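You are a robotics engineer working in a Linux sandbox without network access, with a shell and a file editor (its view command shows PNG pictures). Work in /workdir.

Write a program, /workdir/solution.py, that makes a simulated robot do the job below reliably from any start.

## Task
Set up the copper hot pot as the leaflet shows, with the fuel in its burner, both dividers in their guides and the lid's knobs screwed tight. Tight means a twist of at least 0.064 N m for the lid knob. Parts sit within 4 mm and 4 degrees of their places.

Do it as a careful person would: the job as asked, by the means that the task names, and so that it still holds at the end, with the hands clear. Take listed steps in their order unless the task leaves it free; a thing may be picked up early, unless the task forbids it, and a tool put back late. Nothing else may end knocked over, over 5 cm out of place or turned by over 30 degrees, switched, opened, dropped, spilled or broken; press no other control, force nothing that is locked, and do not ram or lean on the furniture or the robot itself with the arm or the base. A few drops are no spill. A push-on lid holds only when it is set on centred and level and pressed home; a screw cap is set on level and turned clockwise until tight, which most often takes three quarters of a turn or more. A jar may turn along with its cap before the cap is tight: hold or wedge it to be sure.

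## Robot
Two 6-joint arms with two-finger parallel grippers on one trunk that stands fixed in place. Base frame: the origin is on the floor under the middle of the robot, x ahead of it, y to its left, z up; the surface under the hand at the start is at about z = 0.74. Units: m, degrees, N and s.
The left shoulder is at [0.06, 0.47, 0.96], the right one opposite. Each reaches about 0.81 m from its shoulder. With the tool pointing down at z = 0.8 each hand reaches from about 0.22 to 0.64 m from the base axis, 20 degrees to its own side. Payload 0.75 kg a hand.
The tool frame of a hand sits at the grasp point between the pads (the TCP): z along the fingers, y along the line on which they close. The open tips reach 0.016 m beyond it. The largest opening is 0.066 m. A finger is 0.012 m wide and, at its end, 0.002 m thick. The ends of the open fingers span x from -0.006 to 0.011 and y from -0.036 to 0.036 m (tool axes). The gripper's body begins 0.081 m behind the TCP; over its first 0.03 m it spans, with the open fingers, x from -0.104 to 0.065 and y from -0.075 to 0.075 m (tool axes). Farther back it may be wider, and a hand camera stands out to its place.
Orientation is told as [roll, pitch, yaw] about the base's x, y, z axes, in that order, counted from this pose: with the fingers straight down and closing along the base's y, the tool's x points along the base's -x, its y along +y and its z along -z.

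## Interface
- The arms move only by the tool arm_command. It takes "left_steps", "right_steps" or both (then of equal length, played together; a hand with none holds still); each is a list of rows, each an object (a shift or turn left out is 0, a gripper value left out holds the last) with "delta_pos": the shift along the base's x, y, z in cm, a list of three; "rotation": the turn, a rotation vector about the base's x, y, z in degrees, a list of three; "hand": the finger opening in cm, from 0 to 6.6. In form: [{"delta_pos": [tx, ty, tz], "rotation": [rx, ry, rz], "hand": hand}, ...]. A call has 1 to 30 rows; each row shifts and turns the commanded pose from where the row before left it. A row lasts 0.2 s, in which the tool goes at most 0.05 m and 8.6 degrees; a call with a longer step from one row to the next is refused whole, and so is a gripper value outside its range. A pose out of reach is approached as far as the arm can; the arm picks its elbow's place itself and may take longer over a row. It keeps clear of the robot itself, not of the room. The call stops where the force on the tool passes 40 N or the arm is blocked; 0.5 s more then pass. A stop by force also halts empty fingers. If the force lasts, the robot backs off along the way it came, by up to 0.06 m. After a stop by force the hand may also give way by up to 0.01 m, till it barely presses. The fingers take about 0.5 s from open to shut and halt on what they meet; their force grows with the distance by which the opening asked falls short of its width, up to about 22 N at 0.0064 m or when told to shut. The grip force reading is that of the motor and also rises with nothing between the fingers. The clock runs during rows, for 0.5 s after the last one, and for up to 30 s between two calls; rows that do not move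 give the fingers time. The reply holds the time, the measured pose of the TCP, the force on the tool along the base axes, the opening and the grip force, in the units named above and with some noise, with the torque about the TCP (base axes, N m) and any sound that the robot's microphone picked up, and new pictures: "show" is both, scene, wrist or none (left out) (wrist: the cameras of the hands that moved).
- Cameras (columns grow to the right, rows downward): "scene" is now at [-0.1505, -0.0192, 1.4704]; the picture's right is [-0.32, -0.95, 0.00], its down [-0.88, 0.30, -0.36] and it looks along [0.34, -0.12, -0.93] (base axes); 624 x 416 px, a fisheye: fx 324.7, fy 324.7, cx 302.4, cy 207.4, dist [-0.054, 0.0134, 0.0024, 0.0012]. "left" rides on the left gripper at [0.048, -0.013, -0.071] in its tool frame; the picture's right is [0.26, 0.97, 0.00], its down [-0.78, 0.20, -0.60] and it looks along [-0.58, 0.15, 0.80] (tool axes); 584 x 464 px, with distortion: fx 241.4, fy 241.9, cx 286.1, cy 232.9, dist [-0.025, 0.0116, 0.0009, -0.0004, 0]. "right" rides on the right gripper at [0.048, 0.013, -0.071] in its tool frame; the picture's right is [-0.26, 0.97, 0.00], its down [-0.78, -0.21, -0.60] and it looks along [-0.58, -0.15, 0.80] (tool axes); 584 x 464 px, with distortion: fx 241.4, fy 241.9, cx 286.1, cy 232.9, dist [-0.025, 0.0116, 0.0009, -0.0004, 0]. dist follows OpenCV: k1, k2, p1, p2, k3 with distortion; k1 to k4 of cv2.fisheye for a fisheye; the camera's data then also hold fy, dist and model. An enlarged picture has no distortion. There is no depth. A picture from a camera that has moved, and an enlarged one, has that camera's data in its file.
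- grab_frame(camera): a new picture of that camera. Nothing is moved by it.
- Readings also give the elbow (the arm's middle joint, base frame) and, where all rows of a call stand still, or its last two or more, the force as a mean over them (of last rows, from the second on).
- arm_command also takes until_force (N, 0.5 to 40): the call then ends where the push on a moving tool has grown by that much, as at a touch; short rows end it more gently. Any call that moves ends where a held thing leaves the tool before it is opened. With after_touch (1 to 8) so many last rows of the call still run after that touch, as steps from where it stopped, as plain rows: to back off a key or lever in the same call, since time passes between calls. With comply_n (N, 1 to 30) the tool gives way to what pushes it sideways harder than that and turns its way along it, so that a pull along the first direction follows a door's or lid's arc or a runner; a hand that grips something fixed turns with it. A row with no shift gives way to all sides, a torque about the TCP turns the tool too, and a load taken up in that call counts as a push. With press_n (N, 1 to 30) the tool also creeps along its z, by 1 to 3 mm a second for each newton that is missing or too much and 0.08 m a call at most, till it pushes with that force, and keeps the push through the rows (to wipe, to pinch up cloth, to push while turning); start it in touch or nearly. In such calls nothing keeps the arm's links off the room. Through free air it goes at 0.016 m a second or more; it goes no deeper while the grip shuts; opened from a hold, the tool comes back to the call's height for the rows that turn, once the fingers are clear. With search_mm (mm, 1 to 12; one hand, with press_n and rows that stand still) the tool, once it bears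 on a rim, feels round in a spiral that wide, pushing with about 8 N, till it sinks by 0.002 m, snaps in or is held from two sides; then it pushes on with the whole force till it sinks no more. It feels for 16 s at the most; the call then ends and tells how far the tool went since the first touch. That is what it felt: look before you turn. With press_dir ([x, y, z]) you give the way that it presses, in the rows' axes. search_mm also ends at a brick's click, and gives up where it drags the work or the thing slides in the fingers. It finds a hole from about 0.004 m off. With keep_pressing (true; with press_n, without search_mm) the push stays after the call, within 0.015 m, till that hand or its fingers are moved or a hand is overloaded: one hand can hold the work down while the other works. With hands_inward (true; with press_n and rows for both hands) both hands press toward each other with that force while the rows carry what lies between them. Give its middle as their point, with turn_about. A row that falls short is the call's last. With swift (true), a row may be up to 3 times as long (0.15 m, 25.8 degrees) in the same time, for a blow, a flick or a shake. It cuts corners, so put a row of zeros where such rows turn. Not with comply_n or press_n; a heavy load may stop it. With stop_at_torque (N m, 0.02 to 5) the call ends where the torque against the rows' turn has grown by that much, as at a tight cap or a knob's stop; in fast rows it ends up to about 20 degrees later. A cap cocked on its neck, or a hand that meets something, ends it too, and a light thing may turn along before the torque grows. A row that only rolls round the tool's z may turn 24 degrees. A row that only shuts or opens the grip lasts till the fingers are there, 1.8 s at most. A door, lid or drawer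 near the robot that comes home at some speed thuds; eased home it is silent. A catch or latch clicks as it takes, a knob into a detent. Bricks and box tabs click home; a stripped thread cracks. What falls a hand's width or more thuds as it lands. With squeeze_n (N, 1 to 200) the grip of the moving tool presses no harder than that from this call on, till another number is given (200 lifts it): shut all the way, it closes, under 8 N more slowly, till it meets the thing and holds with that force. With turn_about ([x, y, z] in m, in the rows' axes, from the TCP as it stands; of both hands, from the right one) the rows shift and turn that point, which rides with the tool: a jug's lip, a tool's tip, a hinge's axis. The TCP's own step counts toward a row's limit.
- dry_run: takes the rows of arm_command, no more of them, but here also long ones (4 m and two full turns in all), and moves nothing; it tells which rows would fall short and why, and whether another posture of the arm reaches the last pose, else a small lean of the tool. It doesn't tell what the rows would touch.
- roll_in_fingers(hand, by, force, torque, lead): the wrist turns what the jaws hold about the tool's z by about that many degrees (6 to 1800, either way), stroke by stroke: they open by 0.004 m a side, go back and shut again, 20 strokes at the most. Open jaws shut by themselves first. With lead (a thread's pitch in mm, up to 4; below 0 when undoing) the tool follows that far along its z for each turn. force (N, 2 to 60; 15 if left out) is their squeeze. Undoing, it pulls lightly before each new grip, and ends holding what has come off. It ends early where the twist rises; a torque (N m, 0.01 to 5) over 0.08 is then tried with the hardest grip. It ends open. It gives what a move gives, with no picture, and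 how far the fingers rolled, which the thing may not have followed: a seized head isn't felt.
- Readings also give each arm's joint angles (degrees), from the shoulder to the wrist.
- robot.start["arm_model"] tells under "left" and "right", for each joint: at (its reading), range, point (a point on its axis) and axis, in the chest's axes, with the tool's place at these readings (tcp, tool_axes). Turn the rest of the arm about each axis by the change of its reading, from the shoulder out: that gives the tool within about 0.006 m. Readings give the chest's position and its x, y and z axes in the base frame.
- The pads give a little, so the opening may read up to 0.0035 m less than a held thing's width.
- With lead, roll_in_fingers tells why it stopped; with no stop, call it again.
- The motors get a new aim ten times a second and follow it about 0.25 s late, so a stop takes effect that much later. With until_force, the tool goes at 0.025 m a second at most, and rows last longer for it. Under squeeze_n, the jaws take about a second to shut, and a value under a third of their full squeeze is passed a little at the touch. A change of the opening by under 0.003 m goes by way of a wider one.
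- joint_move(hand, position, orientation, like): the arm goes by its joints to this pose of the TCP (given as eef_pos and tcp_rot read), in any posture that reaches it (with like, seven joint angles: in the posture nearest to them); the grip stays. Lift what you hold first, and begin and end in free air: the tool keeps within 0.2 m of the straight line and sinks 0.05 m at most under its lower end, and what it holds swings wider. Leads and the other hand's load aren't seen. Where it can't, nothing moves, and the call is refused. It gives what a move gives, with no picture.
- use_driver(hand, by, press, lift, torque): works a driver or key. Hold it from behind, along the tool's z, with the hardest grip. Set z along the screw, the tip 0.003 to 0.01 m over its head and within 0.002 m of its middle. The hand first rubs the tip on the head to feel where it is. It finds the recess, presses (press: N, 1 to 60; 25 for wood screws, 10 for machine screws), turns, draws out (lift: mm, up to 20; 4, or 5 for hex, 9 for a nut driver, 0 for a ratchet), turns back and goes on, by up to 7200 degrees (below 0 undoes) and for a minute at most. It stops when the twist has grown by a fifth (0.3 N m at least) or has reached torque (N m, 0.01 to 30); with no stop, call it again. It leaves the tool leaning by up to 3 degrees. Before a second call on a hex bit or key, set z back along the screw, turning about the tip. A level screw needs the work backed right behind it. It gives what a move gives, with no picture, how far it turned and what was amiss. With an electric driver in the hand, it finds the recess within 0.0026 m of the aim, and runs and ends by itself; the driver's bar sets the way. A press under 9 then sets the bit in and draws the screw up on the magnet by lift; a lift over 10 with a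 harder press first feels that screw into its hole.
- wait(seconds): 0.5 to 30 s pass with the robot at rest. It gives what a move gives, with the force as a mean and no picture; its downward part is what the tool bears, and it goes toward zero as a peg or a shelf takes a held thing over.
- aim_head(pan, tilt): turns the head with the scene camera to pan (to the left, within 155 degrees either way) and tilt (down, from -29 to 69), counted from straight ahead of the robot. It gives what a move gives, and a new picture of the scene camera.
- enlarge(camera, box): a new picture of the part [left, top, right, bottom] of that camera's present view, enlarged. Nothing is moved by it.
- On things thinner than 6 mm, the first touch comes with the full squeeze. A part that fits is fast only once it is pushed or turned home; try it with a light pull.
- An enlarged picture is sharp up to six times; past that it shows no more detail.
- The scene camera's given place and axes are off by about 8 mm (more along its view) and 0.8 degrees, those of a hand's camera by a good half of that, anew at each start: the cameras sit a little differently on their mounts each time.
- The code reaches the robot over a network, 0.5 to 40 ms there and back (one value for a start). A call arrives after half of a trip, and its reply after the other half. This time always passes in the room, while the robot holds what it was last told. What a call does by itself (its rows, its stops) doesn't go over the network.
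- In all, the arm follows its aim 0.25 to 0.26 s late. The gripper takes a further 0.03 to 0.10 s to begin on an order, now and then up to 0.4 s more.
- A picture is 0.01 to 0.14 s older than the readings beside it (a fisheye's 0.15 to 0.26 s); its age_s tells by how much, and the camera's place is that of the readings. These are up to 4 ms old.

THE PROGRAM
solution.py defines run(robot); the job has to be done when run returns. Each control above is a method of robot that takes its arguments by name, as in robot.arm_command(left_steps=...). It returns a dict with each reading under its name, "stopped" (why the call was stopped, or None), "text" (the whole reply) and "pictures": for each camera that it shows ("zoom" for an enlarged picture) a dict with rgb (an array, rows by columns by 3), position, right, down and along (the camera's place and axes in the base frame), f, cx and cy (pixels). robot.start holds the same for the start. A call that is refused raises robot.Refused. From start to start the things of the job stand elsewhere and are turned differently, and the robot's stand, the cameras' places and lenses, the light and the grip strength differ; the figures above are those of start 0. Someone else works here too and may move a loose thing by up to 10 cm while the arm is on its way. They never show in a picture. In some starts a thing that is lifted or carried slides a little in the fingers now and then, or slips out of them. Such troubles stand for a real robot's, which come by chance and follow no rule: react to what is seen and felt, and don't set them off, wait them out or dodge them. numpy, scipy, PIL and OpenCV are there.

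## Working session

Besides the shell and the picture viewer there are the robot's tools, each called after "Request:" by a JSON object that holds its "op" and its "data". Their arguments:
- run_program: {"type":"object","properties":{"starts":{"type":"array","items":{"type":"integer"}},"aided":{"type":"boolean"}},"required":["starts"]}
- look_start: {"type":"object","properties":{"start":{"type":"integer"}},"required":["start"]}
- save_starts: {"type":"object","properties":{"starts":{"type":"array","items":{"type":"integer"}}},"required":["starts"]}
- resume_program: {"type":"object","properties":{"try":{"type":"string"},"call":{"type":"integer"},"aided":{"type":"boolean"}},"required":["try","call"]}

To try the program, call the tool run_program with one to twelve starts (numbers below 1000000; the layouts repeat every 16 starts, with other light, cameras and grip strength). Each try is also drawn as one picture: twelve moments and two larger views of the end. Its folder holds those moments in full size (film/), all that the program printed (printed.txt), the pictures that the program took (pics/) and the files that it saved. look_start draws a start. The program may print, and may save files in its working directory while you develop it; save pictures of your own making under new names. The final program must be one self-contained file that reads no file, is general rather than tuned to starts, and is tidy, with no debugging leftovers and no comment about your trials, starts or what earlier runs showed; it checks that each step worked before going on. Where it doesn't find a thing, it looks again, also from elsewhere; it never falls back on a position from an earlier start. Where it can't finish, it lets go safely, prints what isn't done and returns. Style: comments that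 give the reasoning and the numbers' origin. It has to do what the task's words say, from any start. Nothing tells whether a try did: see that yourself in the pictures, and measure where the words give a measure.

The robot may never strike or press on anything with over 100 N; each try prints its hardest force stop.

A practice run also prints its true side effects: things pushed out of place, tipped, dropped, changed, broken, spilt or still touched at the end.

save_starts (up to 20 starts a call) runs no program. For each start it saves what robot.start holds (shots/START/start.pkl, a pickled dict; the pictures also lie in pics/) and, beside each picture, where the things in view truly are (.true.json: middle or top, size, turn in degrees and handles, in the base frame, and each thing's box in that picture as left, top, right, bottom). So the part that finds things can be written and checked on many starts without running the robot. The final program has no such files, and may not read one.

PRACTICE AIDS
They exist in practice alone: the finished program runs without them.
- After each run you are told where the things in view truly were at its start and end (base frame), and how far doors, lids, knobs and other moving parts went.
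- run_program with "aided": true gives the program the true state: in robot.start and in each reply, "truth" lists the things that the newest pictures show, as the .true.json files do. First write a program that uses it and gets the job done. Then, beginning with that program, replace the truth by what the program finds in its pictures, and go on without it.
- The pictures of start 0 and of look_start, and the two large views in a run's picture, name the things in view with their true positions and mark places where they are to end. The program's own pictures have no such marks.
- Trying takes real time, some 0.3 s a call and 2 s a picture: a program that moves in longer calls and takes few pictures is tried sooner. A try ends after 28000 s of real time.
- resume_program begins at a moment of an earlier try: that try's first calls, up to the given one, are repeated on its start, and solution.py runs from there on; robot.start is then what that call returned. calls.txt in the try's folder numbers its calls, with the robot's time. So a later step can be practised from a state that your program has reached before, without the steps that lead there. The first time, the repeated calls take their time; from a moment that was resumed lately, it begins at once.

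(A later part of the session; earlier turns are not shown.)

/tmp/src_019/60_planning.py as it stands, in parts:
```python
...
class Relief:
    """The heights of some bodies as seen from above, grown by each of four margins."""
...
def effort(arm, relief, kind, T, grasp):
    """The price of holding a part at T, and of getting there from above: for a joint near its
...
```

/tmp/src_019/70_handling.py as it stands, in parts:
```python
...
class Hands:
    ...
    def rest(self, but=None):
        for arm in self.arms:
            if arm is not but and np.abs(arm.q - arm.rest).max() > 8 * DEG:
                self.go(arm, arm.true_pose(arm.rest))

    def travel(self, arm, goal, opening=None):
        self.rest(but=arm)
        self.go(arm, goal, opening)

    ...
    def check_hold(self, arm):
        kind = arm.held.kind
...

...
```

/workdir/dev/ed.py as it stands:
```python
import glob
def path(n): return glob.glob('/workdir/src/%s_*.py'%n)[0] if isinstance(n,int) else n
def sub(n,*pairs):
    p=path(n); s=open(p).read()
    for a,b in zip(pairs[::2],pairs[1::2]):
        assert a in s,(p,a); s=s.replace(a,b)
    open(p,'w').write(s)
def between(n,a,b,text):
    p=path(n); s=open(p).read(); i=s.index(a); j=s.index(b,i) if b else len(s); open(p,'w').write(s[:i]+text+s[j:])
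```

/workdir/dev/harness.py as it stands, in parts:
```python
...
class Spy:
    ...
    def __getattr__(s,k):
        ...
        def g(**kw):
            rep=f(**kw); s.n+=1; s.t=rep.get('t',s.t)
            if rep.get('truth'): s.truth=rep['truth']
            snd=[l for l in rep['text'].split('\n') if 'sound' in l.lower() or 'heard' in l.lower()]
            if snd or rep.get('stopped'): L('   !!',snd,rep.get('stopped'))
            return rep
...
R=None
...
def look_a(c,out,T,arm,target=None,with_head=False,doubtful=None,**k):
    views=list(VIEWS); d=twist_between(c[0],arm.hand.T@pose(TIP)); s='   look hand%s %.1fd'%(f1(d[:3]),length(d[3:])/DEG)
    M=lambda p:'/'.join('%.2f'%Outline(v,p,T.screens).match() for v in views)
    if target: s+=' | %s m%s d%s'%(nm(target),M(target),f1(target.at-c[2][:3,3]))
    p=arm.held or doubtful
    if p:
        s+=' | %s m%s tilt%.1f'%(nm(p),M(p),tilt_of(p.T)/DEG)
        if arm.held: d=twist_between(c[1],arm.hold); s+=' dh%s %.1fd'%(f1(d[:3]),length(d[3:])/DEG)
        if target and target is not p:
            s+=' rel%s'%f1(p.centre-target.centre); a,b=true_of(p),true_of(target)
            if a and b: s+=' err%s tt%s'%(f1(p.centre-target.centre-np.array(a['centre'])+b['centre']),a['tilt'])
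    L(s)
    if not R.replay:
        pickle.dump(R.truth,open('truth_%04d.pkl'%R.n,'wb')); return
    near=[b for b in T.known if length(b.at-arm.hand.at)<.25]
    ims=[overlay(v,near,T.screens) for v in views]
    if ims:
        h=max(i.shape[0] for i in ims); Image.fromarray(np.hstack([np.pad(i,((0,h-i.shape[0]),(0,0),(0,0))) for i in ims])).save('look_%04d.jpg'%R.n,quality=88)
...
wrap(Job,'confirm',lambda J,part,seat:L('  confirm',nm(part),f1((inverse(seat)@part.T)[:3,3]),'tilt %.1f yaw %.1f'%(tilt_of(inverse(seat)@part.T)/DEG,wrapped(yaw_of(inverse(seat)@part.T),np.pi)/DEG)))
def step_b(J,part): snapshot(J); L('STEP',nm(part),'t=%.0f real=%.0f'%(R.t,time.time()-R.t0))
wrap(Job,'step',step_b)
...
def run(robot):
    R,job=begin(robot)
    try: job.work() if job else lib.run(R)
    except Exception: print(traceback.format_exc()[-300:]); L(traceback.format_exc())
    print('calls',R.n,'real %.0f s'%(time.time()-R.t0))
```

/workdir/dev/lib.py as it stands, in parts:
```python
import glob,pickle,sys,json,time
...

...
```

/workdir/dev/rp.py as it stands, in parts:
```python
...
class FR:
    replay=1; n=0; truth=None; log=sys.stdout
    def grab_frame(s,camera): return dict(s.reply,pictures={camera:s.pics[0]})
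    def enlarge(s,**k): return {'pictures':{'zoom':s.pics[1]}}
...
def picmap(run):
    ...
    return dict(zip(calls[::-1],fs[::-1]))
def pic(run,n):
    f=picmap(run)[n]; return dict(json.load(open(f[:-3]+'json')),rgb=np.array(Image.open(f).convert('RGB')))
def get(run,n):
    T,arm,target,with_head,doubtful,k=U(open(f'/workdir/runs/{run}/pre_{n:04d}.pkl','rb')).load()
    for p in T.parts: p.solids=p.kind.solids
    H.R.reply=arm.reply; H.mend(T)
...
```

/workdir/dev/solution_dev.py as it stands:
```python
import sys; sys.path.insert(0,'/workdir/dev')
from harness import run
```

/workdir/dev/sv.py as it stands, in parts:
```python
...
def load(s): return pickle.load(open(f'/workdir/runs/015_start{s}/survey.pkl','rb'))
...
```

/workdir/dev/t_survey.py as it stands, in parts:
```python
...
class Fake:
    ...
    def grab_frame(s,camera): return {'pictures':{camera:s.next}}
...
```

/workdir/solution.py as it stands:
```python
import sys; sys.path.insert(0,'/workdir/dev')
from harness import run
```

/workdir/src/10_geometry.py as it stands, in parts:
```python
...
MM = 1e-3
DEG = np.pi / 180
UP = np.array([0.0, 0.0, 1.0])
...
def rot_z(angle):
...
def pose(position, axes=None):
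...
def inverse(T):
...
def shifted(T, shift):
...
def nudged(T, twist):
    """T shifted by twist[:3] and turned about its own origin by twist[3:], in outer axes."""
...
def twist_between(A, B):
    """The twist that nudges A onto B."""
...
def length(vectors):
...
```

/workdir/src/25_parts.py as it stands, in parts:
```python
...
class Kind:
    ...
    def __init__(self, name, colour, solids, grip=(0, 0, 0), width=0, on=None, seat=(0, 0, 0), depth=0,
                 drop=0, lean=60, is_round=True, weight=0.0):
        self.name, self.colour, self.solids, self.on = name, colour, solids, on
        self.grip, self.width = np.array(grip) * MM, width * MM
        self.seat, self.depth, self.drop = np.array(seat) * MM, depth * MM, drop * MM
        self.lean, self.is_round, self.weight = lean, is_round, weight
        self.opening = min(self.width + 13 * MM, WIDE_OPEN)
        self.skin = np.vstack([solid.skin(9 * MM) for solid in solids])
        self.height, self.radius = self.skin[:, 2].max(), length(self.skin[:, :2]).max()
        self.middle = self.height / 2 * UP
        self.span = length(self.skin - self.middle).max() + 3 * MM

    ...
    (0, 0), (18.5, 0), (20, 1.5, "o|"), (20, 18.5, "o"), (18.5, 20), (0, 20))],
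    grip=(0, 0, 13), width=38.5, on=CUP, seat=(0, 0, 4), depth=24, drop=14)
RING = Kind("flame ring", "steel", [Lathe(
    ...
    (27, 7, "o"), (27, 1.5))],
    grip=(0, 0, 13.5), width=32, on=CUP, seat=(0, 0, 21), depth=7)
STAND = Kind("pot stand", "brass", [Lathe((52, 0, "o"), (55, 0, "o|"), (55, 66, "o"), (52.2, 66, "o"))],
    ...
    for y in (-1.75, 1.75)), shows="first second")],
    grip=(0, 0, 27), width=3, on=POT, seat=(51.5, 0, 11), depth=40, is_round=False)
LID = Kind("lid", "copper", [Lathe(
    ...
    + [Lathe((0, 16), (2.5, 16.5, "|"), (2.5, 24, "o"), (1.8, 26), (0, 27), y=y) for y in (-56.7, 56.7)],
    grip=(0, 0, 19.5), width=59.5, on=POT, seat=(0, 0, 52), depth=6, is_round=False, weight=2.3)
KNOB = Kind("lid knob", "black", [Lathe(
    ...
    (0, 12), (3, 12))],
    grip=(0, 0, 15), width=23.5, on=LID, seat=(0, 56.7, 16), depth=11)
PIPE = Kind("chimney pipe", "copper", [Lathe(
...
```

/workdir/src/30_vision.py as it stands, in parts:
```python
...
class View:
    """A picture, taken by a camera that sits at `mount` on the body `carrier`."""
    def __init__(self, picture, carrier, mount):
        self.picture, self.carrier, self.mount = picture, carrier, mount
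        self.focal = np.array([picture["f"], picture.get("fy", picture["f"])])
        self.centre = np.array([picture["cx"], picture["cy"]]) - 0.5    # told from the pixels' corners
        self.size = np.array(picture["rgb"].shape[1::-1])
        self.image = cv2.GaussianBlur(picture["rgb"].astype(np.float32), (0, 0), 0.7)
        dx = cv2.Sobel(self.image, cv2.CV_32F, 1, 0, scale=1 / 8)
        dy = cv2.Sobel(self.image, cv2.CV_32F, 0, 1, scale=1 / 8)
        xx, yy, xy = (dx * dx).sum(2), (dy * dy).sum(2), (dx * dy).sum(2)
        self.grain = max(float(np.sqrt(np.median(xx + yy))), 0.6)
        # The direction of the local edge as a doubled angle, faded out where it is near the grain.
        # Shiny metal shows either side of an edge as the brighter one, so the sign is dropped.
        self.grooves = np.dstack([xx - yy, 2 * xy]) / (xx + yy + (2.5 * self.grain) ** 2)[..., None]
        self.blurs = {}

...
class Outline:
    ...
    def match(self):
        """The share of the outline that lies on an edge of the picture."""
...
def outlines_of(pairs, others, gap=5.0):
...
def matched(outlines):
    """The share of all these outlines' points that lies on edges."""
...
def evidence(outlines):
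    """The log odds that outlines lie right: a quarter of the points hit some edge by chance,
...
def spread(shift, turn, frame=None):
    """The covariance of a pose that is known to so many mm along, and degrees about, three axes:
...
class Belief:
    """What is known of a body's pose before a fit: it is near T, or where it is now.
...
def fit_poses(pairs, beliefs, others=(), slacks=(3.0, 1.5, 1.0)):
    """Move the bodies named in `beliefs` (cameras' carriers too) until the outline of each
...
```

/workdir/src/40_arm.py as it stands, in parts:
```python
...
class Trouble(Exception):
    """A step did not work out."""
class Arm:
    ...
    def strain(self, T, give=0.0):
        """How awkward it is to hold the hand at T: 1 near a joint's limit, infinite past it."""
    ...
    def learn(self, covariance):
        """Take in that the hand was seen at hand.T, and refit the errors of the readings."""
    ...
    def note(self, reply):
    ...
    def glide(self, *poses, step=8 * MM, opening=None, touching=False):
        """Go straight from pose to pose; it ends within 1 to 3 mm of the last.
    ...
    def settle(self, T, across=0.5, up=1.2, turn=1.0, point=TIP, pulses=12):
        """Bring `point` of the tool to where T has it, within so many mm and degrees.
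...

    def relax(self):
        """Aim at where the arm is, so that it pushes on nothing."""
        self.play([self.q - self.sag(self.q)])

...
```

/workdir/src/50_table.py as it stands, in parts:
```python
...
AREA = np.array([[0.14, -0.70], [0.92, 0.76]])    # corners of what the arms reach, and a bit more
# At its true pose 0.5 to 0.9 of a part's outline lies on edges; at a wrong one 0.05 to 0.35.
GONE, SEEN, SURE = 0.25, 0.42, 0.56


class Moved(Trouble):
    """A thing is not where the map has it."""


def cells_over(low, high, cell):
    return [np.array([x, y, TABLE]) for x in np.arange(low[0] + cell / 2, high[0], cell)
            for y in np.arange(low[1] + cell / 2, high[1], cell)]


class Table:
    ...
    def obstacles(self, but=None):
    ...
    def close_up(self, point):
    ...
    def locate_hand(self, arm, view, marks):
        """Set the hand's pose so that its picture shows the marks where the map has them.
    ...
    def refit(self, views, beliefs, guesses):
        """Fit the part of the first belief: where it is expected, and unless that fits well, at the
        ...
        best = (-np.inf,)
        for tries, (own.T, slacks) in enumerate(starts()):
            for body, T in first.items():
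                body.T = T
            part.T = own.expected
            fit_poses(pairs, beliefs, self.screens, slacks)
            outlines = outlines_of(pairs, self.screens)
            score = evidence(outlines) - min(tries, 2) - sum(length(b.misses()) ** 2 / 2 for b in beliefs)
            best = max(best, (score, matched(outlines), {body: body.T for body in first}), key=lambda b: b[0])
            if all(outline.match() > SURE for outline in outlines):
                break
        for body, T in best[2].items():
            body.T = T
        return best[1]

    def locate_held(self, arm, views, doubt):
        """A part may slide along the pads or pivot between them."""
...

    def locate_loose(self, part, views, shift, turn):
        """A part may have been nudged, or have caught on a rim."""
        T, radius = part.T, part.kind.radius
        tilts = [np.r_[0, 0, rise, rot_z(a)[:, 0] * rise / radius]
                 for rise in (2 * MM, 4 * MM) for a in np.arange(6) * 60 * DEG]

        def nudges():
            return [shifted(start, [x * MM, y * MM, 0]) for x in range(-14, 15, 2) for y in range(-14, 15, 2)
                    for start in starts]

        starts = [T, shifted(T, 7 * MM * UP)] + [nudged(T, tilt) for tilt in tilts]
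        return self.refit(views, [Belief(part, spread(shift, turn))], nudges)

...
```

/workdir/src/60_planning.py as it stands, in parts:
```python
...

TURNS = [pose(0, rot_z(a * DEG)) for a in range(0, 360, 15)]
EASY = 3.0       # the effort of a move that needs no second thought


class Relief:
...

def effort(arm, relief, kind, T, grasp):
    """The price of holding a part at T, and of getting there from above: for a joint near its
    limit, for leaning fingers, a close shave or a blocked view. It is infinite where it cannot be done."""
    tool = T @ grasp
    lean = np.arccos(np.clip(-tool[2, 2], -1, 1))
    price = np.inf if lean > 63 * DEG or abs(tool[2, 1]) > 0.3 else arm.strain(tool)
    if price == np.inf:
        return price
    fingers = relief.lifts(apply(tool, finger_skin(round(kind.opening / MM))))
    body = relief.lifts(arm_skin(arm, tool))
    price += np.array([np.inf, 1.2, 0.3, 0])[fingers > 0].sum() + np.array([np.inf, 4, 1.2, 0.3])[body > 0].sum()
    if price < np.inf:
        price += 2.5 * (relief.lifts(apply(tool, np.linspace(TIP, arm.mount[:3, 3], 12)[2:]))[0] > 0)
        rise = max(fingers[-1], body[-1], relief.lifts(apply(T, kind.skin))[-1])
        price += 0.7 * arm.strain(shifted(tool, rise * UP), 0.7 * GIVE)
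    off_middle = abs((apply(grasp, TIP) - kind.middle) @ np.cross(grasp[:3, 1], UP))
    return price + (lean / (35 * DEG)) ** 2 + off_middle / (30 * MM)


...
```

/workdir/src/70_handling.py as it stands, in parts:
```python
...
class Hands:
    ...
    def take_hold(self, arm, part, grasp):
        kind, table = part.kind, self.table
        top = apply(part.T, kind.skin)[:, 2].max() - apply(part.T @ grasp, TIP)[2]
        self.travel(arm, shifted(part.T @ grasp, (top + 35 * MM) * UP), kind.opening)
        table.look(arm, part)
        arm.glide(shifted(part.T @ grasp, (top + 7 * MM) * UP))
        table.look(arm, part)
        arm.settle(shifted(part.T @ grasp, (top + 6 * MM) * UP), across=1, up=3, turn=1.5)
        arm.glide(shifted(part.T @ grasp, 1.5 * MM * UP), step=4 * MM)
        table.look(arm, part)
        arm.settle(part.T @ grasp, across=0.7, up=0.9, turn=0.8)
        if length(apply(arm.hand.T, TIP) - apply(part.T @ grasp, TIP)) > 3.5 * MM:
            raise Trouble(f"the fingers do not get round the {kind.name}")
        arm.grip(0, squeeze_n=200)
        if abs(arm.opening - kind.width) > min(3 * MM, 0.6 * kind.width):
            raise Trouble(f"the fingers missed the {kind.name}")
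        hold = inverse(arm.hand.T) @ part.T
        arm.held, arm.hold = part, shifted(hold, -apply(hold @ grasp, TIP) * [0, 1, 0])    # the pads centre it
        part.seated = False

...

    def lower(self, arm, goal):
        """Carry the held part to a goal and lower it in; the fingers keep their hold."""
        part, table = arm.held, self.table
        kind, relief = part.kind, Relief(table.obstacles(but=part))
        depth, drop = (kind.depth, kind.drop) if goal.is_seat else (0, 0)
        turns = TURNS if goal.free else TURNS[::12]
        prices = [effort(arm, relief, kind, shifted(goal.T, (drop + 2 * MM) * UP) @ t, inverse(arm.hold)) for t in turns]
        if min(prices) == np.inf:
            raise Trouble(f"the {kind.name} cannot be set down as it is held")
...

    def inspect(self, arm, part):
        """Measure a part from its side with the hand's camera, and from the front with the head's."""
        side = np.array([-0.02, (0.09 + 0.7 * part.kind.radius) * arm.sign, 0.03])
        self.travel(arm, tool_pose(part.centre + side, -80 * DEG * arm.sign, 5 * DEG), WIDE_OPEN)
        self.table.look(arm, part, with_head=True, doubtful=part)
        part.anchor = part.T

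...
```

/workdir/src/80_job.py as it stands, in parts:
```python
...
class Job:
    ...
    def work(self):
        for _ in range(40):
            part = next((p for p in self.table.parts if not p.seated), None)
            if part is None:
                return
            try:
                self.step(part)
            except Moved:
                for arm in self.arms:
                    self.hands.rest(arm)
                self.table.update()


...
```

```bash
cd /workdir; python - <<'E'
import sys; sys.path.insert(0,'dev')
from ed import *
sub(30,"(0, 0), 0.7)","(0, 0), 0.9)","        self.grain = max(float(np.sqrt(np.median(xx + yy))), 0.6)\n","        grain = max(float(np.percentile((xx + yy)[::3, ::3], 25)), 0.25)\n","(xx + yy + (2.5 * self.grain) ** 2)","(xx + yy + 2.5 * grain)")
sub(50,"GONE, SEEN, SURE = 0.25, 0.42, 0.56","GONE, SEEN, SURE = 0.28, 0.46, 0.62","at a wrong one 0.05 to 0.35","at a wrong one 0.05 to 0.4",
"""            best = max(best, (score, matched(outlines), {body: body.T for body in first}), key=lambda b: b[0])
""","""            if score > best[0] and (not tries or matched(outlines) > SEEN):
                best = score, matched(outlines), {body: body.T for body in first}
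""")
between(50,"    def locate_loose",None,'''    def locate_loose(self, part, views, may_lean):
        """A part may have been nudged; one just set down may also have caught on a rim."""
        T, kind = part.T, part.kind
        starts = [T @ pose(0, rot_z(a * DEG)) for a in ((0,) if kind.is_round else (0, -4, 4, -8, 8))]
        if may_lean:
            starts += [shifted(T, 7 * MM * UP)] + [nudged(T, np.r_[0, 0, rise, turn[:3, 0] * rise / kind.radius])
                                                   for rise in (2 * MM, 4 * MM) for turn in TURNS[::4]]

        def nudges():
            return [shifted(start, [x * MM, y * MM, 0]) for start in starts
                    for x in range(-14, 15, 2) for y in range(-14, 15, 2)]

        doubt = spread(3, (2, 2, 4)) if may_lean else spread((3, 3, 0.4), (0.4, 0.4, 4))
        self.refit(views, [Belief(part, doubt)], nudges)
        return Belief(part, doubt)

    def look(self, arm, target=None, with_head=False, doubtful=False):
        """Measure the hand, what it holds and the parts near it against each other.
        The target is searched for round its place on the map; if `doubtful`, also raised or leaning."""
        arm.note(self.robot.grab_frame(camera=arm.side))
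        views = [View(arm.reply["pictures"][arm.side], arm.hand, arm.mount)]
        if with_head:
            views.append(self.close_up((2 * target.centre + (arm.held or target).centre) / 3))
        free = [arm.held] * bool(arm.held) + [target] * bool(doubtful)
        marks = [p for p in self.known + self.racks if p not in free and length(p.at - arm.hand.at) < 0.4]
        beliefs = [Belief(arm.hand, arm.doubt())]
        located = self.locate_hand(arm, views[0], marks)
        if arm.held:
            doubt = arm.doubt() if located is None else located + spread(0.5, 0.1)
            beliefs.append(self.locate_held(arm, views, doubt))
        if doubtful:
            beliefs.append(self.locate_loose(target, views, may_lean=True))
        elif target and not target.seated and self.shown(target, views) < SURE:
            self.locate_loose(target, views, may_lean=False)
            if length(target.at - target.anchor[:3, 3]) > 2.5 * MM:
                target.anchor = target.T
        pairs = [(o.view, o.body) for o in outlines_of(itertools.product(views, marks), self.screens)
                 if evidence([o]) > 1.5 or o.body is target]
        beliefs += [Belief(p, spread((1.2, 1.2, 0.4), (0.4, 0.4, 1.5)), p.anchor)
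                    for p in dict.fromkeys(body for _, body in pairs)]
        pairs += itertools.product(views, free)
        covariance = fit_poses(pairs, beliefs, self.screens, (2, 1.4, 1))[arm.hand]
        if arm.held:
            arm.hold = inverse(arm.hand.T) @ arm.held.T
        if located is not None or (with_head and arm.held):
            arm.learn(covariance)
        arm.note(arm.reply)
        return views

    def shown(self, part, views):
        """How well the best of the views shows a part where the map has it."""
        return max((o.match() for o in outlines_of([(v, part) for v in views], self.screens) if len(o) > 15), default=0)

    def make_sure(self, part, views):
        """In the hand's shadow a part may not show; then the head's camera is asked."""
        if self.shown(part, views) < GONE + 0.08 and self.shown(part, [self.close_up(part.centre)]) < SEEN:
            raise Trouble(f"the {part.kind.name} is not where it was")
''')
between(50,"class Moved","def cells_over","")
sub(60,"TURNS = [pose(0, rot_z(a * DEG)) for a in range(0, 360, 15)]\n","","def effort(arm, relief, kind, T, grasp):","def effort(arm, relief, kind, T, grasp, give=0.0):","else arm.strain(tool)","else arm.strain(tool, give)","0.7 * GIVE)","0.7 * GIVE + give)")
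open('src/10_geometry.py','a').write('''

TURNS = [pose(0, rot_z(a * DEG)) for a in range(0, 360, 15)]
''')
sub(25,'''    drop: how far over its seat is it let go'''.replace('is it','it is'),'''    play: how far off it may be and still slide in, by the chamfers;
    drop: how far over its seat it is let go''',"                 drop=0, lean=60","                 play=4, drop=0, lean=60",
"        self.seat, self.depth, self.drop = np.array(seat) * MM, depth * MM, drop * MM","        self.seat, self.depth, self.play, self.drop = np.array(seat) * MM, depth * MM, play * MM, drop * MM",
"depth=24, drop","depth=24, play=3, drop","seat=(0, 0, 21), depth=7","seat=(0, 0, 21), depth=7, play=2.5","depth=40,","depth=37, play=1.6,","depth=6, is","depth=6, play=2.5, is","depth=11)","depth=11, play=2)")
sub(70,'''        table.look(arm, part)
        arm.glide(shifted(part.T @ grasp, (top + 7''','''        table.make_sure(part, table.look(arm, part))
        arm.glide(shifted(part.T @ grasp, (top + 7''',"doubtful=part","doubtful=True")
between(70,"    def lower(","    def inspect",'''    def touch_down(self, arm, T):
        """Lower the hand to T, and on in steps of 3 mm (about 3 N) till it no longer follows."""
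        for beyond in (1.5, 4.5, 7.5):
            before = arm.hand.at[2]
            arm.glide(shifted(T, -beyond * MM * UP), step=2.5 * MM, touching=True)
            behind = (arm.hand.at[2] - T[2, 3]) / MM + beyond
            if behind > 6 or (behind > 2.5 and before - arm.hand.at[2] < 1.2 * MM):
                break

    def lower(self, arm, goal):
        """Carry the held part to a goal and lower it in; the fingers keep their hold."""
        part, table = arm.held, self.table
        kind, relief = part.kind, Relief(table.obstacles(but=part))
        depth, play, drop = (kind.depth, kind.play, kind.drop) if goal.is_seat else (0, 6 * MM, 0)
        turns = TURNS if goal.free else TURNS[::12]
        prices = [effort(arm, relief, kind, shifted(goal.T, (drop + 2 * MM) * UP) @ turn, inverse(arm.hold), GIVE / 2)
                  for turn in turns]
        if min(prices) == np.inf:
            raise Trouble(f"the {kind.name} cannot be set down as it is held")
        turn = turns[int(np.argmin(prices))]

        def over(height, aside=0.0):
            return shifted(goal.T @ pose([0, aside, 0]) @ turn @ inverse(arm.hold), height * UP)

        def look():
            self.check_hold(arm)
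            table.look(arm, goal.parent, with_head=goal.parent is not None)

        def line_up(height, aside=0.0):
            arm.glide(over(height, aside), step=5 * MM)
            for _ in range(4):
                look()
                miss = twist_between(part.T, over(height, aside) @ arm.hold)
                if length(miss[:2]) < play / 3 and length(miss[3:5 if goal.free else 6]) < 1.3 * DEG:
                    break
                arm.settle(over(height, aside), play / 4 / MM, up=1.5, turn=0.8, point=arm.hold[:3, 3], pulses=8)

        self.travel(arm, over(depth + 15 * MM))
        look()
        if kind is LID and goal.parent:    # its collar passes the chimney's bead from 42 to 23 mm up
            line_up(47 * MM)
            line_up(33 * MM)
        for aside in (0, 0, 0.7 * play, -0.7 * play):
            line_up(depth + 3.5 * MM, aside)
            entered = max(depth - 8 * MM, drop)
            if entered > 5 * MM:    # a deep seat is tried with its first stretch
                arm.glide(over(entered, aside), step=2 * MM, touching=True)
            else:
                self.touch_down(arm, over(0, aside))
            look()
            if part.at[2] - goal.T[2, 3] < depth - 3.5 * MM or not depth:
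                break
        else:
            raise Trouble(f"the {kind.name} does not go in")
        if entered > 5 * MM and not drop:
            self.touch_down(arm, over(0, aside))

''')
sub(80,"""            except Moved:
                for arm in self.arms:
                    self.hands.rest(arm)
""","""            except Trouble as trouble:
                if "not where" not in str(trouble):
                    raise
                self.hands.rest()
""")
sub('dev/harness.py',"p=arm.held or doubtful","p=arm.held or (doubtful and target)","print('calls',R.n,'real %.0f s'%(time.time()-R.t0))","print('calls',R.n,'real %.0f s cpu %.0f'%(time.time()-R.t0,time.process_time()))","'t=%.0f real=%.0f'%(R.t,time.time()-R.t0))","'t=%.0f real=%.0f cpu=%.0f'%(R.t,time.time()-R.t0,time.process_time()))")
E
cat dev/t_survey.py; time python dev/t_survey.py 0 8 2>&1 | cut -c1-250
```

```text
from sv import *
cams=pickle.load(open('cams015.pkl','rb'))
class Fake:
    def aim_head(s,**k): pass
    def grab_frame(s,camera): return {'pictures':{camera:s.next}}
def setup(s):
    r=Fake(); r.start,truth,r.next,tiles,looks=load(s); arms=[Arm(r,h) for h in ('left','right')]
    for a in arms: a.hand.T=a.forward(a.rest)
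    T=Table(r,arms); H=T.head.T.copy(); T.finder=lambda lo,hi:Finder(overhead([View(t,T.head,inverse(H)@told_pose(t)) for t in tiles],lo,hi))
    T.survey(); return r,T,arms,truth,looks
if __name__=='__main__':
  for s in STARTS[int(sys.argv[1]):int(sys.argv[2])]:
    t0=time.time(); r,T,arms,truth,looks=setup(s); W=cams[s]@inverse(T.head.T); B=true_parts(truth); e=[]
    for p in T.known:
        b=min((b for b in B if b.kind is p.kind),key=lambda b:length(b.at-p.at)); e.append(length(apply(W,p.centre)-b.centre)/MM)
        if not p.kind.is_round and abs(wrapped(yaw_of(W@p.T)-yaw_of(b.T),np.pi))>1.5*DEG: print('YAW',p.kind.name,wrapped(yaw_of(W@p.T)-yaw_of(b.T),np.pi)/DEG)
    print(s,'lost',[p.kind.name for p in T.parts if p.lost],len(T.trays),len(T.furniture),'tilt %.2f maxerr %.1f'%(tilt_of(W)/DEG,max(e)),'edge %.3f'%(.35-T.into_table([.35,.05])),T.edge[:,0,1].min().round(2),T.edge[:,0,1].max().round(2),'%.0fs'%(time.time()-t0)); t0=time.time(); out=''
    for h,rep,r.next in looks:
        a=arms[h=='right']; a.note(rep); T0=a.hand.T; v=T.look(a); d=twist_between(T0,a.hand.T)
        out+='%.2f:%.0f/%.1f '%(T.matched(v,[p for p in T.known if length(p.at-a.hand.at)<.4])[0],length(d[:3])/MM,length(d[3:])/DEG)
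    print('   ',out,'%.0fs'%(time.time()-t0))
Traceback (most recent call last):
  File "/workdir/dev/t_survey.py", line 2, in <module>
    cams=pickle.load(open('cams015.pkl','rb'))
                     ~~~~^^^^^^^^^^^^^^^^^^^^
FileNotFoundError: [Errno 2] No such file or directory: 'cams015.pkl'
real	0m0.708s
user	0m0.640s
sys	0m0.054s
```

```bash
cd /workdir/dev; python - <<'E'
from ed import *
sub('t_survey.py',"return {'pictures':{camera:s.next}}","return dict(getattr(s,'rep',{}),pictures={camera:s.next})","a.note(rep);","a.note(rep); r.rep=rep;","T.matched(v,[p for p in T.known if length(p.at-a.hand.at)<.4])[0]","matched(outlines_of([(v[0],p) for p in T.known if length(p.at-a.hand.at)<.4],T.screens))")
E
export OMP_NUM_THREADS=1; (python t_survey.py 0 4 > /tmp/a.txt 2>&1 &  python t_survey.py 4 8 > /tmp/b.txt 2>&1; wait); cat /tmp/a.txt /tmp/b.txt | cut -c1-200
```

```text
19 lost [] 2 3 tilt 0.29 maxerr 1.8 edge 0.230 -0.56 0.64 28s
    0.73:1/2.4 0.78:1/0.2 0.80:3/0.2 0.82:1/0.5 0.69:1/0.5 0.79:8/3.3 0.82:2/0.4 0.85:5/0.4 0.85:1/0.2 0.78:1/0.2  2s
22 lost [] 2 3 tilt 0.12 maxerr 1.8 edge 0.274 -0.57 0.63 35s
    0.67:10/1.4 0.75:3/0.5 0.79:3/0.8 0.77:1/0.2 0.69:1/0.1 0.74:12/1.8 0.78:4/0.5 0.78:3/0.8 0.82:1/0.1 0.79:1/0.2  3s
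24 lost [] 2 3 tilt 0.09 maxerr 2.1 edge 0.236 -0.51 0.7 34s
    0.64:5/7.4 0.71:4/0.6 0.84:3/0.4 0.79:2/0.3 0.72:2/0.6 0.77:13/3.4 0.79:3/0.6 0.76:2/0.8 0.81:1/0.0 0.77:2/0.3  3s
26 lost [] 2 3 tilt 0.49 maxerr 3.8 edge 0.230 -0.56 0.64 33s
    0.63:8/2.5 0.74:2/0.5 0.77:1/0.9 0.80:1/0.2 0.66:2/0.4 0.75:10/4.6 0.88:6/0.4 0.80:3/0.5 0.86:1/0.4 0.76:2/0.4  3s
27 lost [] 2 3 tilt 0.17 maxerr 3.1 edge 0.282 -0.47 0.73 30s
    0.66:5/5.3 0.76:4/0.4 0.76:1/0.5 0.79:0/0.2 0.79:3/0.6 0.70:12/1.7 0.77:10/1.1 0.75:7/1.0 0.81:1/0.2 0.81:2/0.6  3s
28 lost [] 2 3 tilt 0.37 maxerr 2.2 edge 0.229 -0.47 0.73 34s
    0.67:5/3.5 0.74:3/0.3 0.79:3/0.6 0.79:1/0.2 0.69:1/0.3 0.72:7/3.2 0.77:7/1.2 0.82:5/1.4 0.86:2/0.3 0.83:1/0.3  3s
29 lost [] 2 3 tilt 0.26 maxerr 3.5 edge 0.279 -0.56 0.64 35s
    0.57:8/3.0 0.70:3/0.8 0.73:4/0.7 0.76:1/0.2 0.65:1/0.4 0.66:6/1.7 0.70:4/1.1 0.78:4/0.5 0.84:1/0.2 0.75:1/0.1  3s
30 lost [] 2 3 tilt 0.06 maxerr 1.0 edge 0.230 -0.51 0.69 35s
    0.64:9/1.9 0.71:1/0.4 0.80:1/0.7 0.72:2/0.3 0.65:1/0.3 0.72:3/1.8 0.78:5/0.4 0.78:4/0.5 0.84:1/0.2 0.76:1/0.2  2s
```

```bash
cd /workdir
cp dev/solution_dev.py solution.py; (setsid nohup sh -c 'sleep 200; for i in 1 2 3; do top -b -n 2 -d 20 | grep -A6 "PID USER" | tail -6; done' > /tmp/top.txt 2>&1 &)
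```

```text
(no output)
```

Request:
{"op": "run_program", "data": {"starts": [2,5,0], "aided": true}}

```text
start 2: the program ran to its end; ended at 38 s after 16 calls; force stops 0; side effects: none; picture: runs/020_start2/film.png
truly, at the start (base frame, m): hot pot base middle [0.426, 0.068, 0.747], turned -89.0 degrees; burner cup middle [0.556, 0.057, 0.754], turned -108.0 degrees; fuel tablet middle [0.372, -0.162, 0.755], turned 127.0 degrees; flame ring middle [0.438, -0.08, 0.756], turned -176.0 degrees; pot stand middle [0.313, 0.413, 0.778], turned -94.0 degrees; copper pot middle [0.478, 0.419, 0.804], turned -91.0 degrees; broth divider middle [0.27, 0.268, 0.765], turned -90.0 degrees; broth divider middle [0.326, 0.268, 0.765], turned -90.0 degrees; copper lid middle [0.494, -0.245, 0.76], turned -90.0 degrees; chimney pipe middle [0.471, -0.431, 0.765], turned -15.0 degrees; chimney cap middle [0.338, -0.249, 0.759], turned 47.0 degrees; lid knob middle [0.28, 0.151, 0.753], turned -33.0 degrees; lid knob middle [0.472, -0.359, 0.753], turned -52.0 degrees; burner tray middle [0.426, -0.19, 0.746], turned -90.0 degrees; pot tray middle [0.398, 0.348, 0.748], turned -90.0 degrees
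truly, at the end (base frame, m): hot pot base middle [0.426, 0.068, 0.747], turned -89.0 degrees; burner cup middle [0.556, 0.057, 0.754], turned -108.0 degrees; fuel tablet middle [0.372, -0.162, 0.755], turned 127.0 degrees; flame ring middle [0.438, -0.08, 0.756], turned -176.0 degrees; pot stand middle [0.313, 0.413, 0.778], turned -94.0 degrees; copper pot middle [0.478, 0.419, 0.804], turned -91.0 degrees; broth divider middle [0.27, 0.268, 0.765], turned -90.0 degrees; broth divider middle [0.326, 0.268, 0.765], turned -90.0 degrees; copper lid middle [0.494, -0.245, 0.76], turned -90.0 degrees; chimney pipe middle [0.471, -0.431, 0.765], turned -15.0 degrees; chimney cap middle [0.338, -0.249, 0.759], turned 47.0 degrees; lid knob middle [0.28, 0.151, 0.753], turned -33.0 degrees; lid knob middle [0.472, -0.359, 0.753], turned -52.0 degrees; burner tray middle [0.426, -0.19, 0.746], turned -90.0 degrees; pot tray middle [0.398, 0.348, 0.748], turned -90.0 degrees
side))
    ~~~~~~~~^^^^^^^^^^^^^^^^^^^^^^^^^^^^^^^^^^^^^^^^
  File "/workdir/src/40_arm.py", line 206, in note
    axes = Rotation.from_euler("xyz", reply[self.side + "_tcp_rot"], degrees=True).as_matrix()
                                      ~~~~~^^^^^^^^^^^^^^^^^^^^^^^^
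KeyError: 'right_tcp_rot'

calls 16 real 113 s cpu 29

start 5: the program ran to its end; ended at 36 s after 16 calls; force stops 0; side effects: none; picture: runs/020_start5/film.png
truly, at the start (base frame, m): hot pot base middle [0.48, 0.106, 0.747], turned -77.0 degrees; burner cup middle [0.318, 0.044, 0.754], turned -22.0 degrees; fuel tablet middle [0.526, -0.1, 0.755], turned 140.0 degrees; flame ring middle [0.386, -0.089, 0.756], turned 88.0 degrees; pot stand middle [0.353, 0.487, 0.778], turned 136.0 degrees; copper pot middle [0.527, 0.391, 0.804], turned -94.0 degrees; broth divider middle [0.321, 0.326, 0.765], turned -94.0 degrees; broth divider middle [0.377, 0.322, 0.765], turned -94.0 degrees; copper lid middle [0.544, -0.245, 0.76], turned -90.0 degrees; chimney pipe middle [0.366, -0.232, 0.77], turned -90.0 degrees; chimney cap middle [0.425, -0.426, 0.754], turned -57.0 degrees; lid knob middle [0.588, -0.133, 0.758], turned -163.0 degrees; lid knob middle [0.431, -0.201, 0.758], turned -63.0 degrees; burner tray middle [0.476, -0.19, 0.746], turned -90.0 degrees; pot tray middle [0.455, 0.397, 0.748], turned -94.0 degrees
truly, at the end (base frame, m): hot pot base middle [0.48, 0.106, 0.747], turned -77.0 degrees; burner cup middle [0.318, 0.044, 0.754], turned -22.0 degrees; fuel tablet middle [0.526, -0.1, 0.755], turned 140.0 degrees; flame ring middle [0.386, -0.089, 0.756], turned 88.0 degrees; pot stand middle [0.353, 0.487, 0.778], turned 136.0 degrees; copper pot middle [0.527, 0.391, 0.804], turned -94.0 degrees; broth divider middle [0.321, 0.326, 0.765], turned -94.0 degrees; broth divider middle [0.377, 0.322, 0.765], turned -94.0 degrees; copper lid middle [0.544, -0.245, 0.76], turned -90.0 degrees; chimney pipe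 middle [0.366, -0.232, 0.77], turned -90.0 degrees; chimney cap middle [0.425, -0.426, 0.754], turned -57.0 degrees; lid knob middle [0.588, -0.133, 0.758], turned -163.0 degrees; lid knob middle [0.431, -0.201, 0.758], turned -63.0 degrees; burner tray middle [0.476, -0.19, 0.746], turned -90.0 degrees; pot tray middle [0.455, 0.397, 0.748], turned -94.0 degrees
side))
    ~~~~~~~~^^^^^^^^^^^^^^^^^^^^^^^^^^^^^^^^^^^^^^^^
  File "/workdir/src/40_arm.py", line 206, in note
    axes = Rotation.from_euler("xyz", reply[self.side + "_tcp_rot"], degrees=True).as_matrix()
                                      ~~~~~^^^^^^^^^^^^^^^^^^^^^^^^
KeyError: 'right_tcp_rot'

calls 16 real 110 s cpu 28

start 0: the program ran to its end; ended at 38 s after 16 calls; force stops 0; side effects: none; picture: runs/020_start0/film.png
truly, at the start (base frame, m): hot pot base middle [0.374, 0.026, 0.747], turned -11.0 degrees; burner cup middle [0.306, -0.128, 0.759], turned -90.0 degrees; fuel tablet middle [0.292, -0.196, 0.755], turned -70.0 degrees; flame ring middle [0.378, -0.147, 0.756], turned -2.0 degrees; pot stand middle [0.316, 0.381, 0.778], turned -1.0 degrees; copper pot middle [0.493, 0.29, 0.804], turned -90.0 degrees; broth divider middle [0.292, 0.211, 0.765], turned -90.0 degrees; broth divider middle [0.348, 0.211, 0.765], turned -90.0 degrees; copper lid middle [0.494, -0.295, 0.76], turned -90.0 degrees; chimney pipe middle [0.316, -0.282, 0.77], turned -90.0 degrees; chimney cap middle [0.33, -0.477, 0.754], turned 174.0 degrees; lid knob middle [0.536, -0.008, 0.753], turned -102.0 degrees; lid knob middle [0.633, -0.305, 0.753], turned 144.0 degrees; burner tray middle [0.426, -0.24, 0.746], turned -90.0 degrees; pot tray middle [0.421, 0.291, 0.748],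 turned -90.0 degrees; hot pot leaflet middle [0.721, 0.031, 0.873], turned -94.0 degrees
truly, at the end (base frame, m): hot pot base middle [0.374, 0.026, 0.747], turned -11.0 degrees; burner cup middle [0.306, -0.128, 0.759], turned -90.0 degrees; fuel tablet middle [0.292, -0.196, 0.755], turned -70.0 degrees; flame ring middle [0.378, -0.147, 0.756], turned -2.0 degrees; pot stand middle [0.316, 0.381, 0.778], turned -1.0 degrees; copper pot middle [0.493, 0.29, 0.804], turned -90.0 degrees; broth divider middle [0.292, 0.211, 0.765], turned -90.0 degrees; broth divider middle [0.348, 0.211, 0.765], turned -90.0 degrees; copper lid middle [0.494, -0.295, 0.76], turned -90.0 degrees; chimney pipe middle [0.316, -0.282, 0.77], turned -90.0 degrees; chimney cap middle [0.33, -0.477, 0.754], turned 174.0 degrees; lid knob middle [0.536, -0.008, 0.753], turned -102.0 degrees; lid knob middle [0.633, -0.305, 0.753], turned 144.0 degrees; burner tray middle [0.426, -0.24, 0.746], turned -90.0 degrees; pot tray middle [0.421, 0.291, 0.748], turned -90.0 degrees
side))
    ~~~~~~~~^^^^^^^^^^^^^^^^^^^^^^^^^^^^^^^^^^^^^^^^
  File "/workdir/src/40_arm.py", line 206, in note
    axes = Rotation.from_euler("xyz", reply[self.side + "_tcp_rot"], degrees=True).as_matrix()
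                                      ~~~~~^^^^^^^^^^^^^^^^^^^^^^^^
KeyError: 'right_tcp_rot'

calls 16 real 117 s cpu 30
```

```bash
cd /workdir; python - <<'E'
import sys; sys.path.insert(0,'dev')
from ed import *
sub(50,'''        arm.note(self.robot.grab_frame(camera=arm.side))
        views = [View(arm.reply["pictures"][arm.side], arm.hand, arm.mount)]
''','''        views = [arm.view()]
''')
sub(40,'''    def relax(self):''','''    def view(self):
        """A picture from the hand, taken at rest along with new readings."""
        self.play([self.aim], show="wrist")
        return View(self.reply["pictures"][self.side], self.hand, self.mount)

    def relax(self):''')
sub('dev/rp.py',"def grab_frame(s,camera): return dict(s.reply,pictures={camera:s.pics[0]})","def arm_command(s,**k): return dict(s.reply,stopped=None,pictures={'left':s.pics[0],'right':s.pics[0]})")
between('dev/rp.py',"def pic(run,n)","def get",'''def pic(run,n):
    f=f'/workdir/runs/{run}/shot_{n:04d}.pkl'
    if os.path.exists(f): p=pickle.load(open(f,'rb')); return dict(p,rgb=cv2.imdecode(p['rgb'],1))
    f=picmap(run)[n]; return dict(json.load(open(f[:-3]+'json')),rgb=np.array(Image.open(f).convert('RGB')))
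''')
sub('dev/harness.py',"            if rep.get('truth')","""            for p in list((rep.get('pictures') or {}).values())[:1]: pickle.dump(dict(p,rgb=cv2.imencode('.png',p['rgb'],[16,1])[1]),open('shot_%04d.pkl'%s.n,'wb'))
            if rep.get('truth')""")
sub('dev/t_survey.py',"def setup","    def arm_command(s,**k): return dict(s.rep,stopped=None,pictures={'left':s.next,'right':s.next})\ndef setup")
E
pkill top; (setsid nohup sh -c 'sleep 250; for i in 1 2 ; do top -b -n 2 -d 30 | grep -A6 "PID USER" | tail -6; done' > /tmp/top2.txt 2>&1 &)
```

```text
(no output)
```

Request:
{"op": "run_program", "data": {"starts": [2,5,0], "aided": true}}

```text
start 2: the program ran to its end; ended at 507 s after 322 calls; force stops 0; side effects: none; picture: runs/021_start2/film.png
truly, at the start (base frame, m): hot pot base middle [0.426, 0.068, 0.747], turned -89.0 degrees; burner cup middle [0.556, 0.057, 0.754], turned -108.0 degrees; fuel tablet middle [0.372, -0.162, 0.755], turned 127.0 degrees; flame ring middle [0.438, -0.08, 0.756], turned -176.0 degrees; pot stand middle [0.313, 0.413, 0.778], turned -94.0 degrees; copper pot middle [0.478, 0.419, 0.804], turned -91.0 degrees; broth divider middle [0.27, 0.268, 0.765], turned -90.0 degrees; broth divider middle [0.326, 0.268, 0.765], turned -90.0 degrees; copper lid middle [0.494, -0.245, 0.76], turned -90.0 degrees; chimney pipe middle [0.471, -0.431, 0.765], turned -15.0 degrees; chimney cap middle [0.338, -0.249, 0.759], turned 47.0 degrees; lid knob middle [0.28, 0.151, 0.753], turned -33.0 degrees; lid knob middle [0.472, -0.359, 0.753], turned -52.0 degrees; burner tray middle [0.426, -0.19, 0.746], turned -90.0 degrees; pot tray middle [0.398, 0.348, 0.748], turned -90.0 degrees
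truly, at the end (base frame, m): hot pot base middle [0.339, 0.058, 0.747], turned -90.0 degrees; pot stand middle [0.338, 0.057, 0.779], turned -145.0 degrees; copper pot middle [0.337, 0.056, 0.864], turned -102.0 degrees; broth divider middle [0.271, 0.268, 0.765], turned -90.0 degrees; broth divider middle [0.327, 0.268, 0.765], turned -90.0 degrees; copper lid middle [0.494, -0.245, 0.76], turned -90.0 degrees; chimney pipe middle [0.471, -0.431, 0.765], turned -15.0 degrees; chimney cap middle [0.338, -0.249, 0.759], turned 47.0 degrees; lid knob middle [0.376, 0.245, 0.758], turned -77.0 degrees; lid knob middle [0.472, -0.359, 0.753], turned -52.0 degrees; pot tray middle [0.398, 0.348, 0.748], turned -90.0 degrees; hot pot leaflet middle [0.721, 0.139, 0.873], turned -88.0 degrees; burner tray middle [0.426, -0.19, 0.746], turned -90.0 degrees
 ~~~~~~~~~~~~^^^^^^^^^^^^^^
  File "/workdir/dev/harness.py", line 48, in g
    try: out=f(self,*a,**k); return out
             ~^^^^^^^^^^^^^
  File "/workdir/src/80_job.py", line 129, in confirm
    raise Trouble(f"the {part.kind.name} does not sit right")
lib.Trouble: the pot does not sit right

calls 322 real 1093 s cpu 80

start 5: the program ran to its end; ended at 333 s after 199 calls; force stops 0; side effects: none; picture: runs/021_start5/film.png
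truly, at the start (base frame, m): hot pot base middle [0.48, 0.106, 0.747], turned -77.0 degrees; burner cup middle [0.318, 0.044, 0.754], turned -22.0 degrees; fuel tablet middle [0.526, -0.1, 0.755], turned 140.0 degrees; flame ring middle [0.386, -0.089, 0.756], turned 88.0 degrees; pot stand middle [0.353, 0.487, 0.778], turned 136.0 degrees; copper pot middle [0.527, 0.391, 0.804], turned -94.0 degrees; broth divider middle [0.321, 0.326, 0.765], turned -94.0 degrees; broth divider middle [0.377, 0.322, 0.765], turned -94.0 degrees; copper lid middle [0.544, -0.245, 0.76], turned -90.0 degrees; chimney pipe middle [0.366, -0.232, 0.77], turned -90.0 degrees; chimney cap middle [0.425, -0.426, 0.754], turned -57.0 degrees; lid knob middle [0.588, -0.133, 0.758], turned -163.0 degrees; lid knob middle [0.431, -0.201, 0.758], turned -63.0 degrees; burner tray middle [0.476, -0.19, 0.746], turned -90.0 degrees; pot tray middle [0.455, 0.397, 0.748], turned -94.0 degrees
truly, at the end (base frame, m): hot pot base middle [0.333, 0.056, 0.747], turned -78.0 degrees; burner cup middle [0.334, 0.055, 0.76], turned 18.0 degrees; fuel tablet middle [0.335, 0.057, 0.76], turned 164.0 degrees; flame ring middle [0.378, -0.048, 0.762], turned 77.0 degrees; pot stand middle [0.353, 0.487, 0.778], turned 136.0 degrees; copper pot middle [0.527, 0.391, 0.804], turned -94.0 degrees; broth divider middle [0.321, 0.326, 0.765], turned -94.0 degrees; broth divider middle [0.377, 0.322, 0.765], turned -94.0 degrees; copper lid middle [0.544, -0.245, 0.76], turned -90.0 degrees; chimney pipe middle [0.366, -0.232, 0.77], turned -90.0 degrees; chimney cap middle [0.425, -0.426, 0.754], turned -57.0 degrees; lid knob middle [0.588, -0.133, 0.758], turned -163.0 degrees; lid knob middle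 [0.431, -0.201, 0.758], turned -63.0 degrees; burner tray middle [0.476, -0.19, 0.746], turned -90.0 degrees; pot tray middle [0.455, 0.397, 0.748], turned -94.0 degrees; hot pot leaflet middle [0.779, 0.052, 0.873], turned -96.0 degrees
k); return out
             ~^^^^^^^^^^^^^
  File "/workdir/src/40_arm.py", line 250, in play
    raise Trouble(f"the {self.side} arm was {self.reply['stopped']}")
lib.Trouble: the right arm was stopped in row 12 (right hand): the held thing left the tool; the commanded pose is now the measured one

calls 199 real 638 s cpu 62

start 0: the program ran to its end; ended at 963 s after 610 calls; force stops 0; side effects: none; picture: runs/021_start0/film.png
truly, at the start (base frame, m): hot pot base middle [0.374, 0.026, 0.747], turned -11.0 degrees; burner cup middle [0.306, -0.128, 0.759], turned -90.0 degrees; fuel tablet middle [0.292, -0.196, 0.755], turned -70.0 degrees; flame ring middle [0.378, -0.147, 0.756], turned -2.0 degrees; pot stand middle [0.316, 0.381, 0.778], turned -1.0 degrees; copper pot middle [0.493, 0.29, 0.804], turned -90.0 degrees; broth divider middle [0.292, 0.211, 0.765], turned -90.0 degrees; broth divider middle [0.348, 0.211, 0.765], turned -90.0 degrees; copper lid middle [0.494, -0.295, 0.76], turned -90.0 degrees; chimney pipe middle [0.316, -0.282, 0.77], turned -90.0 degrees; chimney cap middle [0.33, -0.477, 0.754], turned 174.0 degrees; lid knob middle [0.536, -0.008, 0.753], turned -102.0 degrees; lid knob middle [0.633, -0.305, 0.753], turned 144.0 degrees; burner tray middle [0.426, -0.24, 0.746], turned -90.0 degrees; pot tray middle [0.421, 0.291, 0.748], turned -90.0 degrees; hot pot leaflet middle [0.721, 0.031, 0.873], turned -94.0 degrees
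truly, at the end (base frame, m): hot pot base middle [0.319, 0.054, 0.747], turned -12.0 degrees; pot stand middle [0.32, 0.053, 0.779], turned 57.0 degrees; copper pot middle [0.321, 0.053, 0.864], turned -102.0 degrees; copper lid middle [0.322, 0.052, 0.873], turned -102.0 degrees; chimney pipe middle [0.32, 0.052, 0.937], turned 19.0 degrees; chimney cap middle [0.319, 0.051, 0.969], turned 132.0 degrees; lid knob middle [0.378, 0.04, 0.89], turned 36.0 degrees; lid knob middle [0.266, 0.065, 0.89], turned -127.0 degrees; burner tray middle [0.426, -0.24, 0.746], turned -90.0 degrees; pot tray middle [0.421, 0.291, 0.748], turned -90.0 degrees
calls 610 real 2136 s cpu 128
```

```bash
cd /workdir; cat /tmp/top2.txt | cut -c1-100; grep "STEP\|TROUBLE\|!!\|confirm" runs/021_start0/log.txt | cut -c1-100; tail -32 runs/021_start2/log.txt | head -16 | cut -c1-180
```

```text
bash: line 142: setsid: command not found
36 STEP base t=86 real=197 cpu=34
57 STEP base t=122 real=259 cpu=37
58 STEP cup t=123 real=261 cpu=37
90   confirm cup [0.7 -0.4 -0.3] tilt 0.4 yaw -31.4
91 STEP tablet t=178 real=359 cpu=44
120   confirm tablet [-0.1 -0.3 -0.1] tilt 7.0 yaw 89.5
121 STEP ring t=224 real=444 cpu=49
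165   confirm ring [0.4 -0.7 0.5] tilt 0.1 yaw 47.0
166 STEP stand t=280 real=572 cpu=55
199   confirm stand [-0.3 -1.3 -0.5] tilt 0.1 yaw 2.8
200 STEP pot t=341 real=707 cpu=64
234   confirm pot [-0.3 1.4 -0.8] tilt 0.1 yaw -0.2
235 STEP divider t=390 real=835 cpu=69
285   confirm divider [-3.2 -0.9 0.8] tilt 1.2 yaw 0.5
286 STEP divider t=455 real=993 cpu=75
332   confirm divider [1.2 0.3 -0.8] tilt 0.7 yaw 0.5
333 STEP lid t=529 real=1164 cpu=81
386   confirm lid [1.1 0.0 0.5] tilt 0.1 yaw -0.5
387 STEP knob t=604 real=1346 cpu=87
420 STEP knob t=649 real=1446 cpu=92
461   confirm knob [-0.2 0.3 2.3] tilt 0.4 yaw 60.2
462 STEP knob t=716 real=1582 cpu=99
492 STEP knob t=774 real=1705 cpu=106
545   confirm knob [0.3 0.4 2.4] tilt 0.1 yaw 13.8
546 STEP pipe t=852 real=1877 cpu=116
575   confirm pipe [-0.6 -0.1 -1.0] tilt 0.3 yaw 45.8
576 STEP cap t=904 real=1997 cpu=122
610   confirm cap [0.0 0.3 0.9] tilt 0.3 yaw 15.1
311    look hand[0.3 0.0 0.2] 0.0d | stand m0.00/0.00 d[0.0 0.0 0.0] | pot m0.80/0.77 tilt0.2 dh[-0.0 0.1 0.0] 0.1d rel[3.1 -1.6 96.5] err[4.1 -0.6 -1.5] tt0
316    look hand[-0.2 0.2 0.2] 0.1d | stand m0.00/0.00 d[0.0 0.0 0.0] | pot m0.79/0.76 tilt0.1 dh[1.2 -0.0 -0.1] 0.7d rel[3.4 -1.2 84.2] err[4.4 -0.2 -1.8] tt0
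318    grip 61.5 -> 61.5
322    look hand[0.1 0.6 -1.7] 0.5d | pot m0.54/0.82 d[0.2 0.1 -1.1] | pot m0.54/0.82 tilt0.0
322   confirm pot [0.1 3.7 -1.1] tilt 0.1 yaw -0.1
322 TROUBLE the pot does not sit right
322 Traceback (most recent call last):
  File "/workdir/dev/harness.py", line 99, in run
    try: job.work() if job else lib.run(R)
                                ~~~~~~~^^^
  File "/workdir/src/80_job.py", line 197, in run
    prepare(robot).work()
    ~~~~~~~~~~~~~~~~~~~^^
  File "/workdir/src/80_job.py", line 176, in work
    self.step(part)
    ~~~~~~~~~^^^^^^
```

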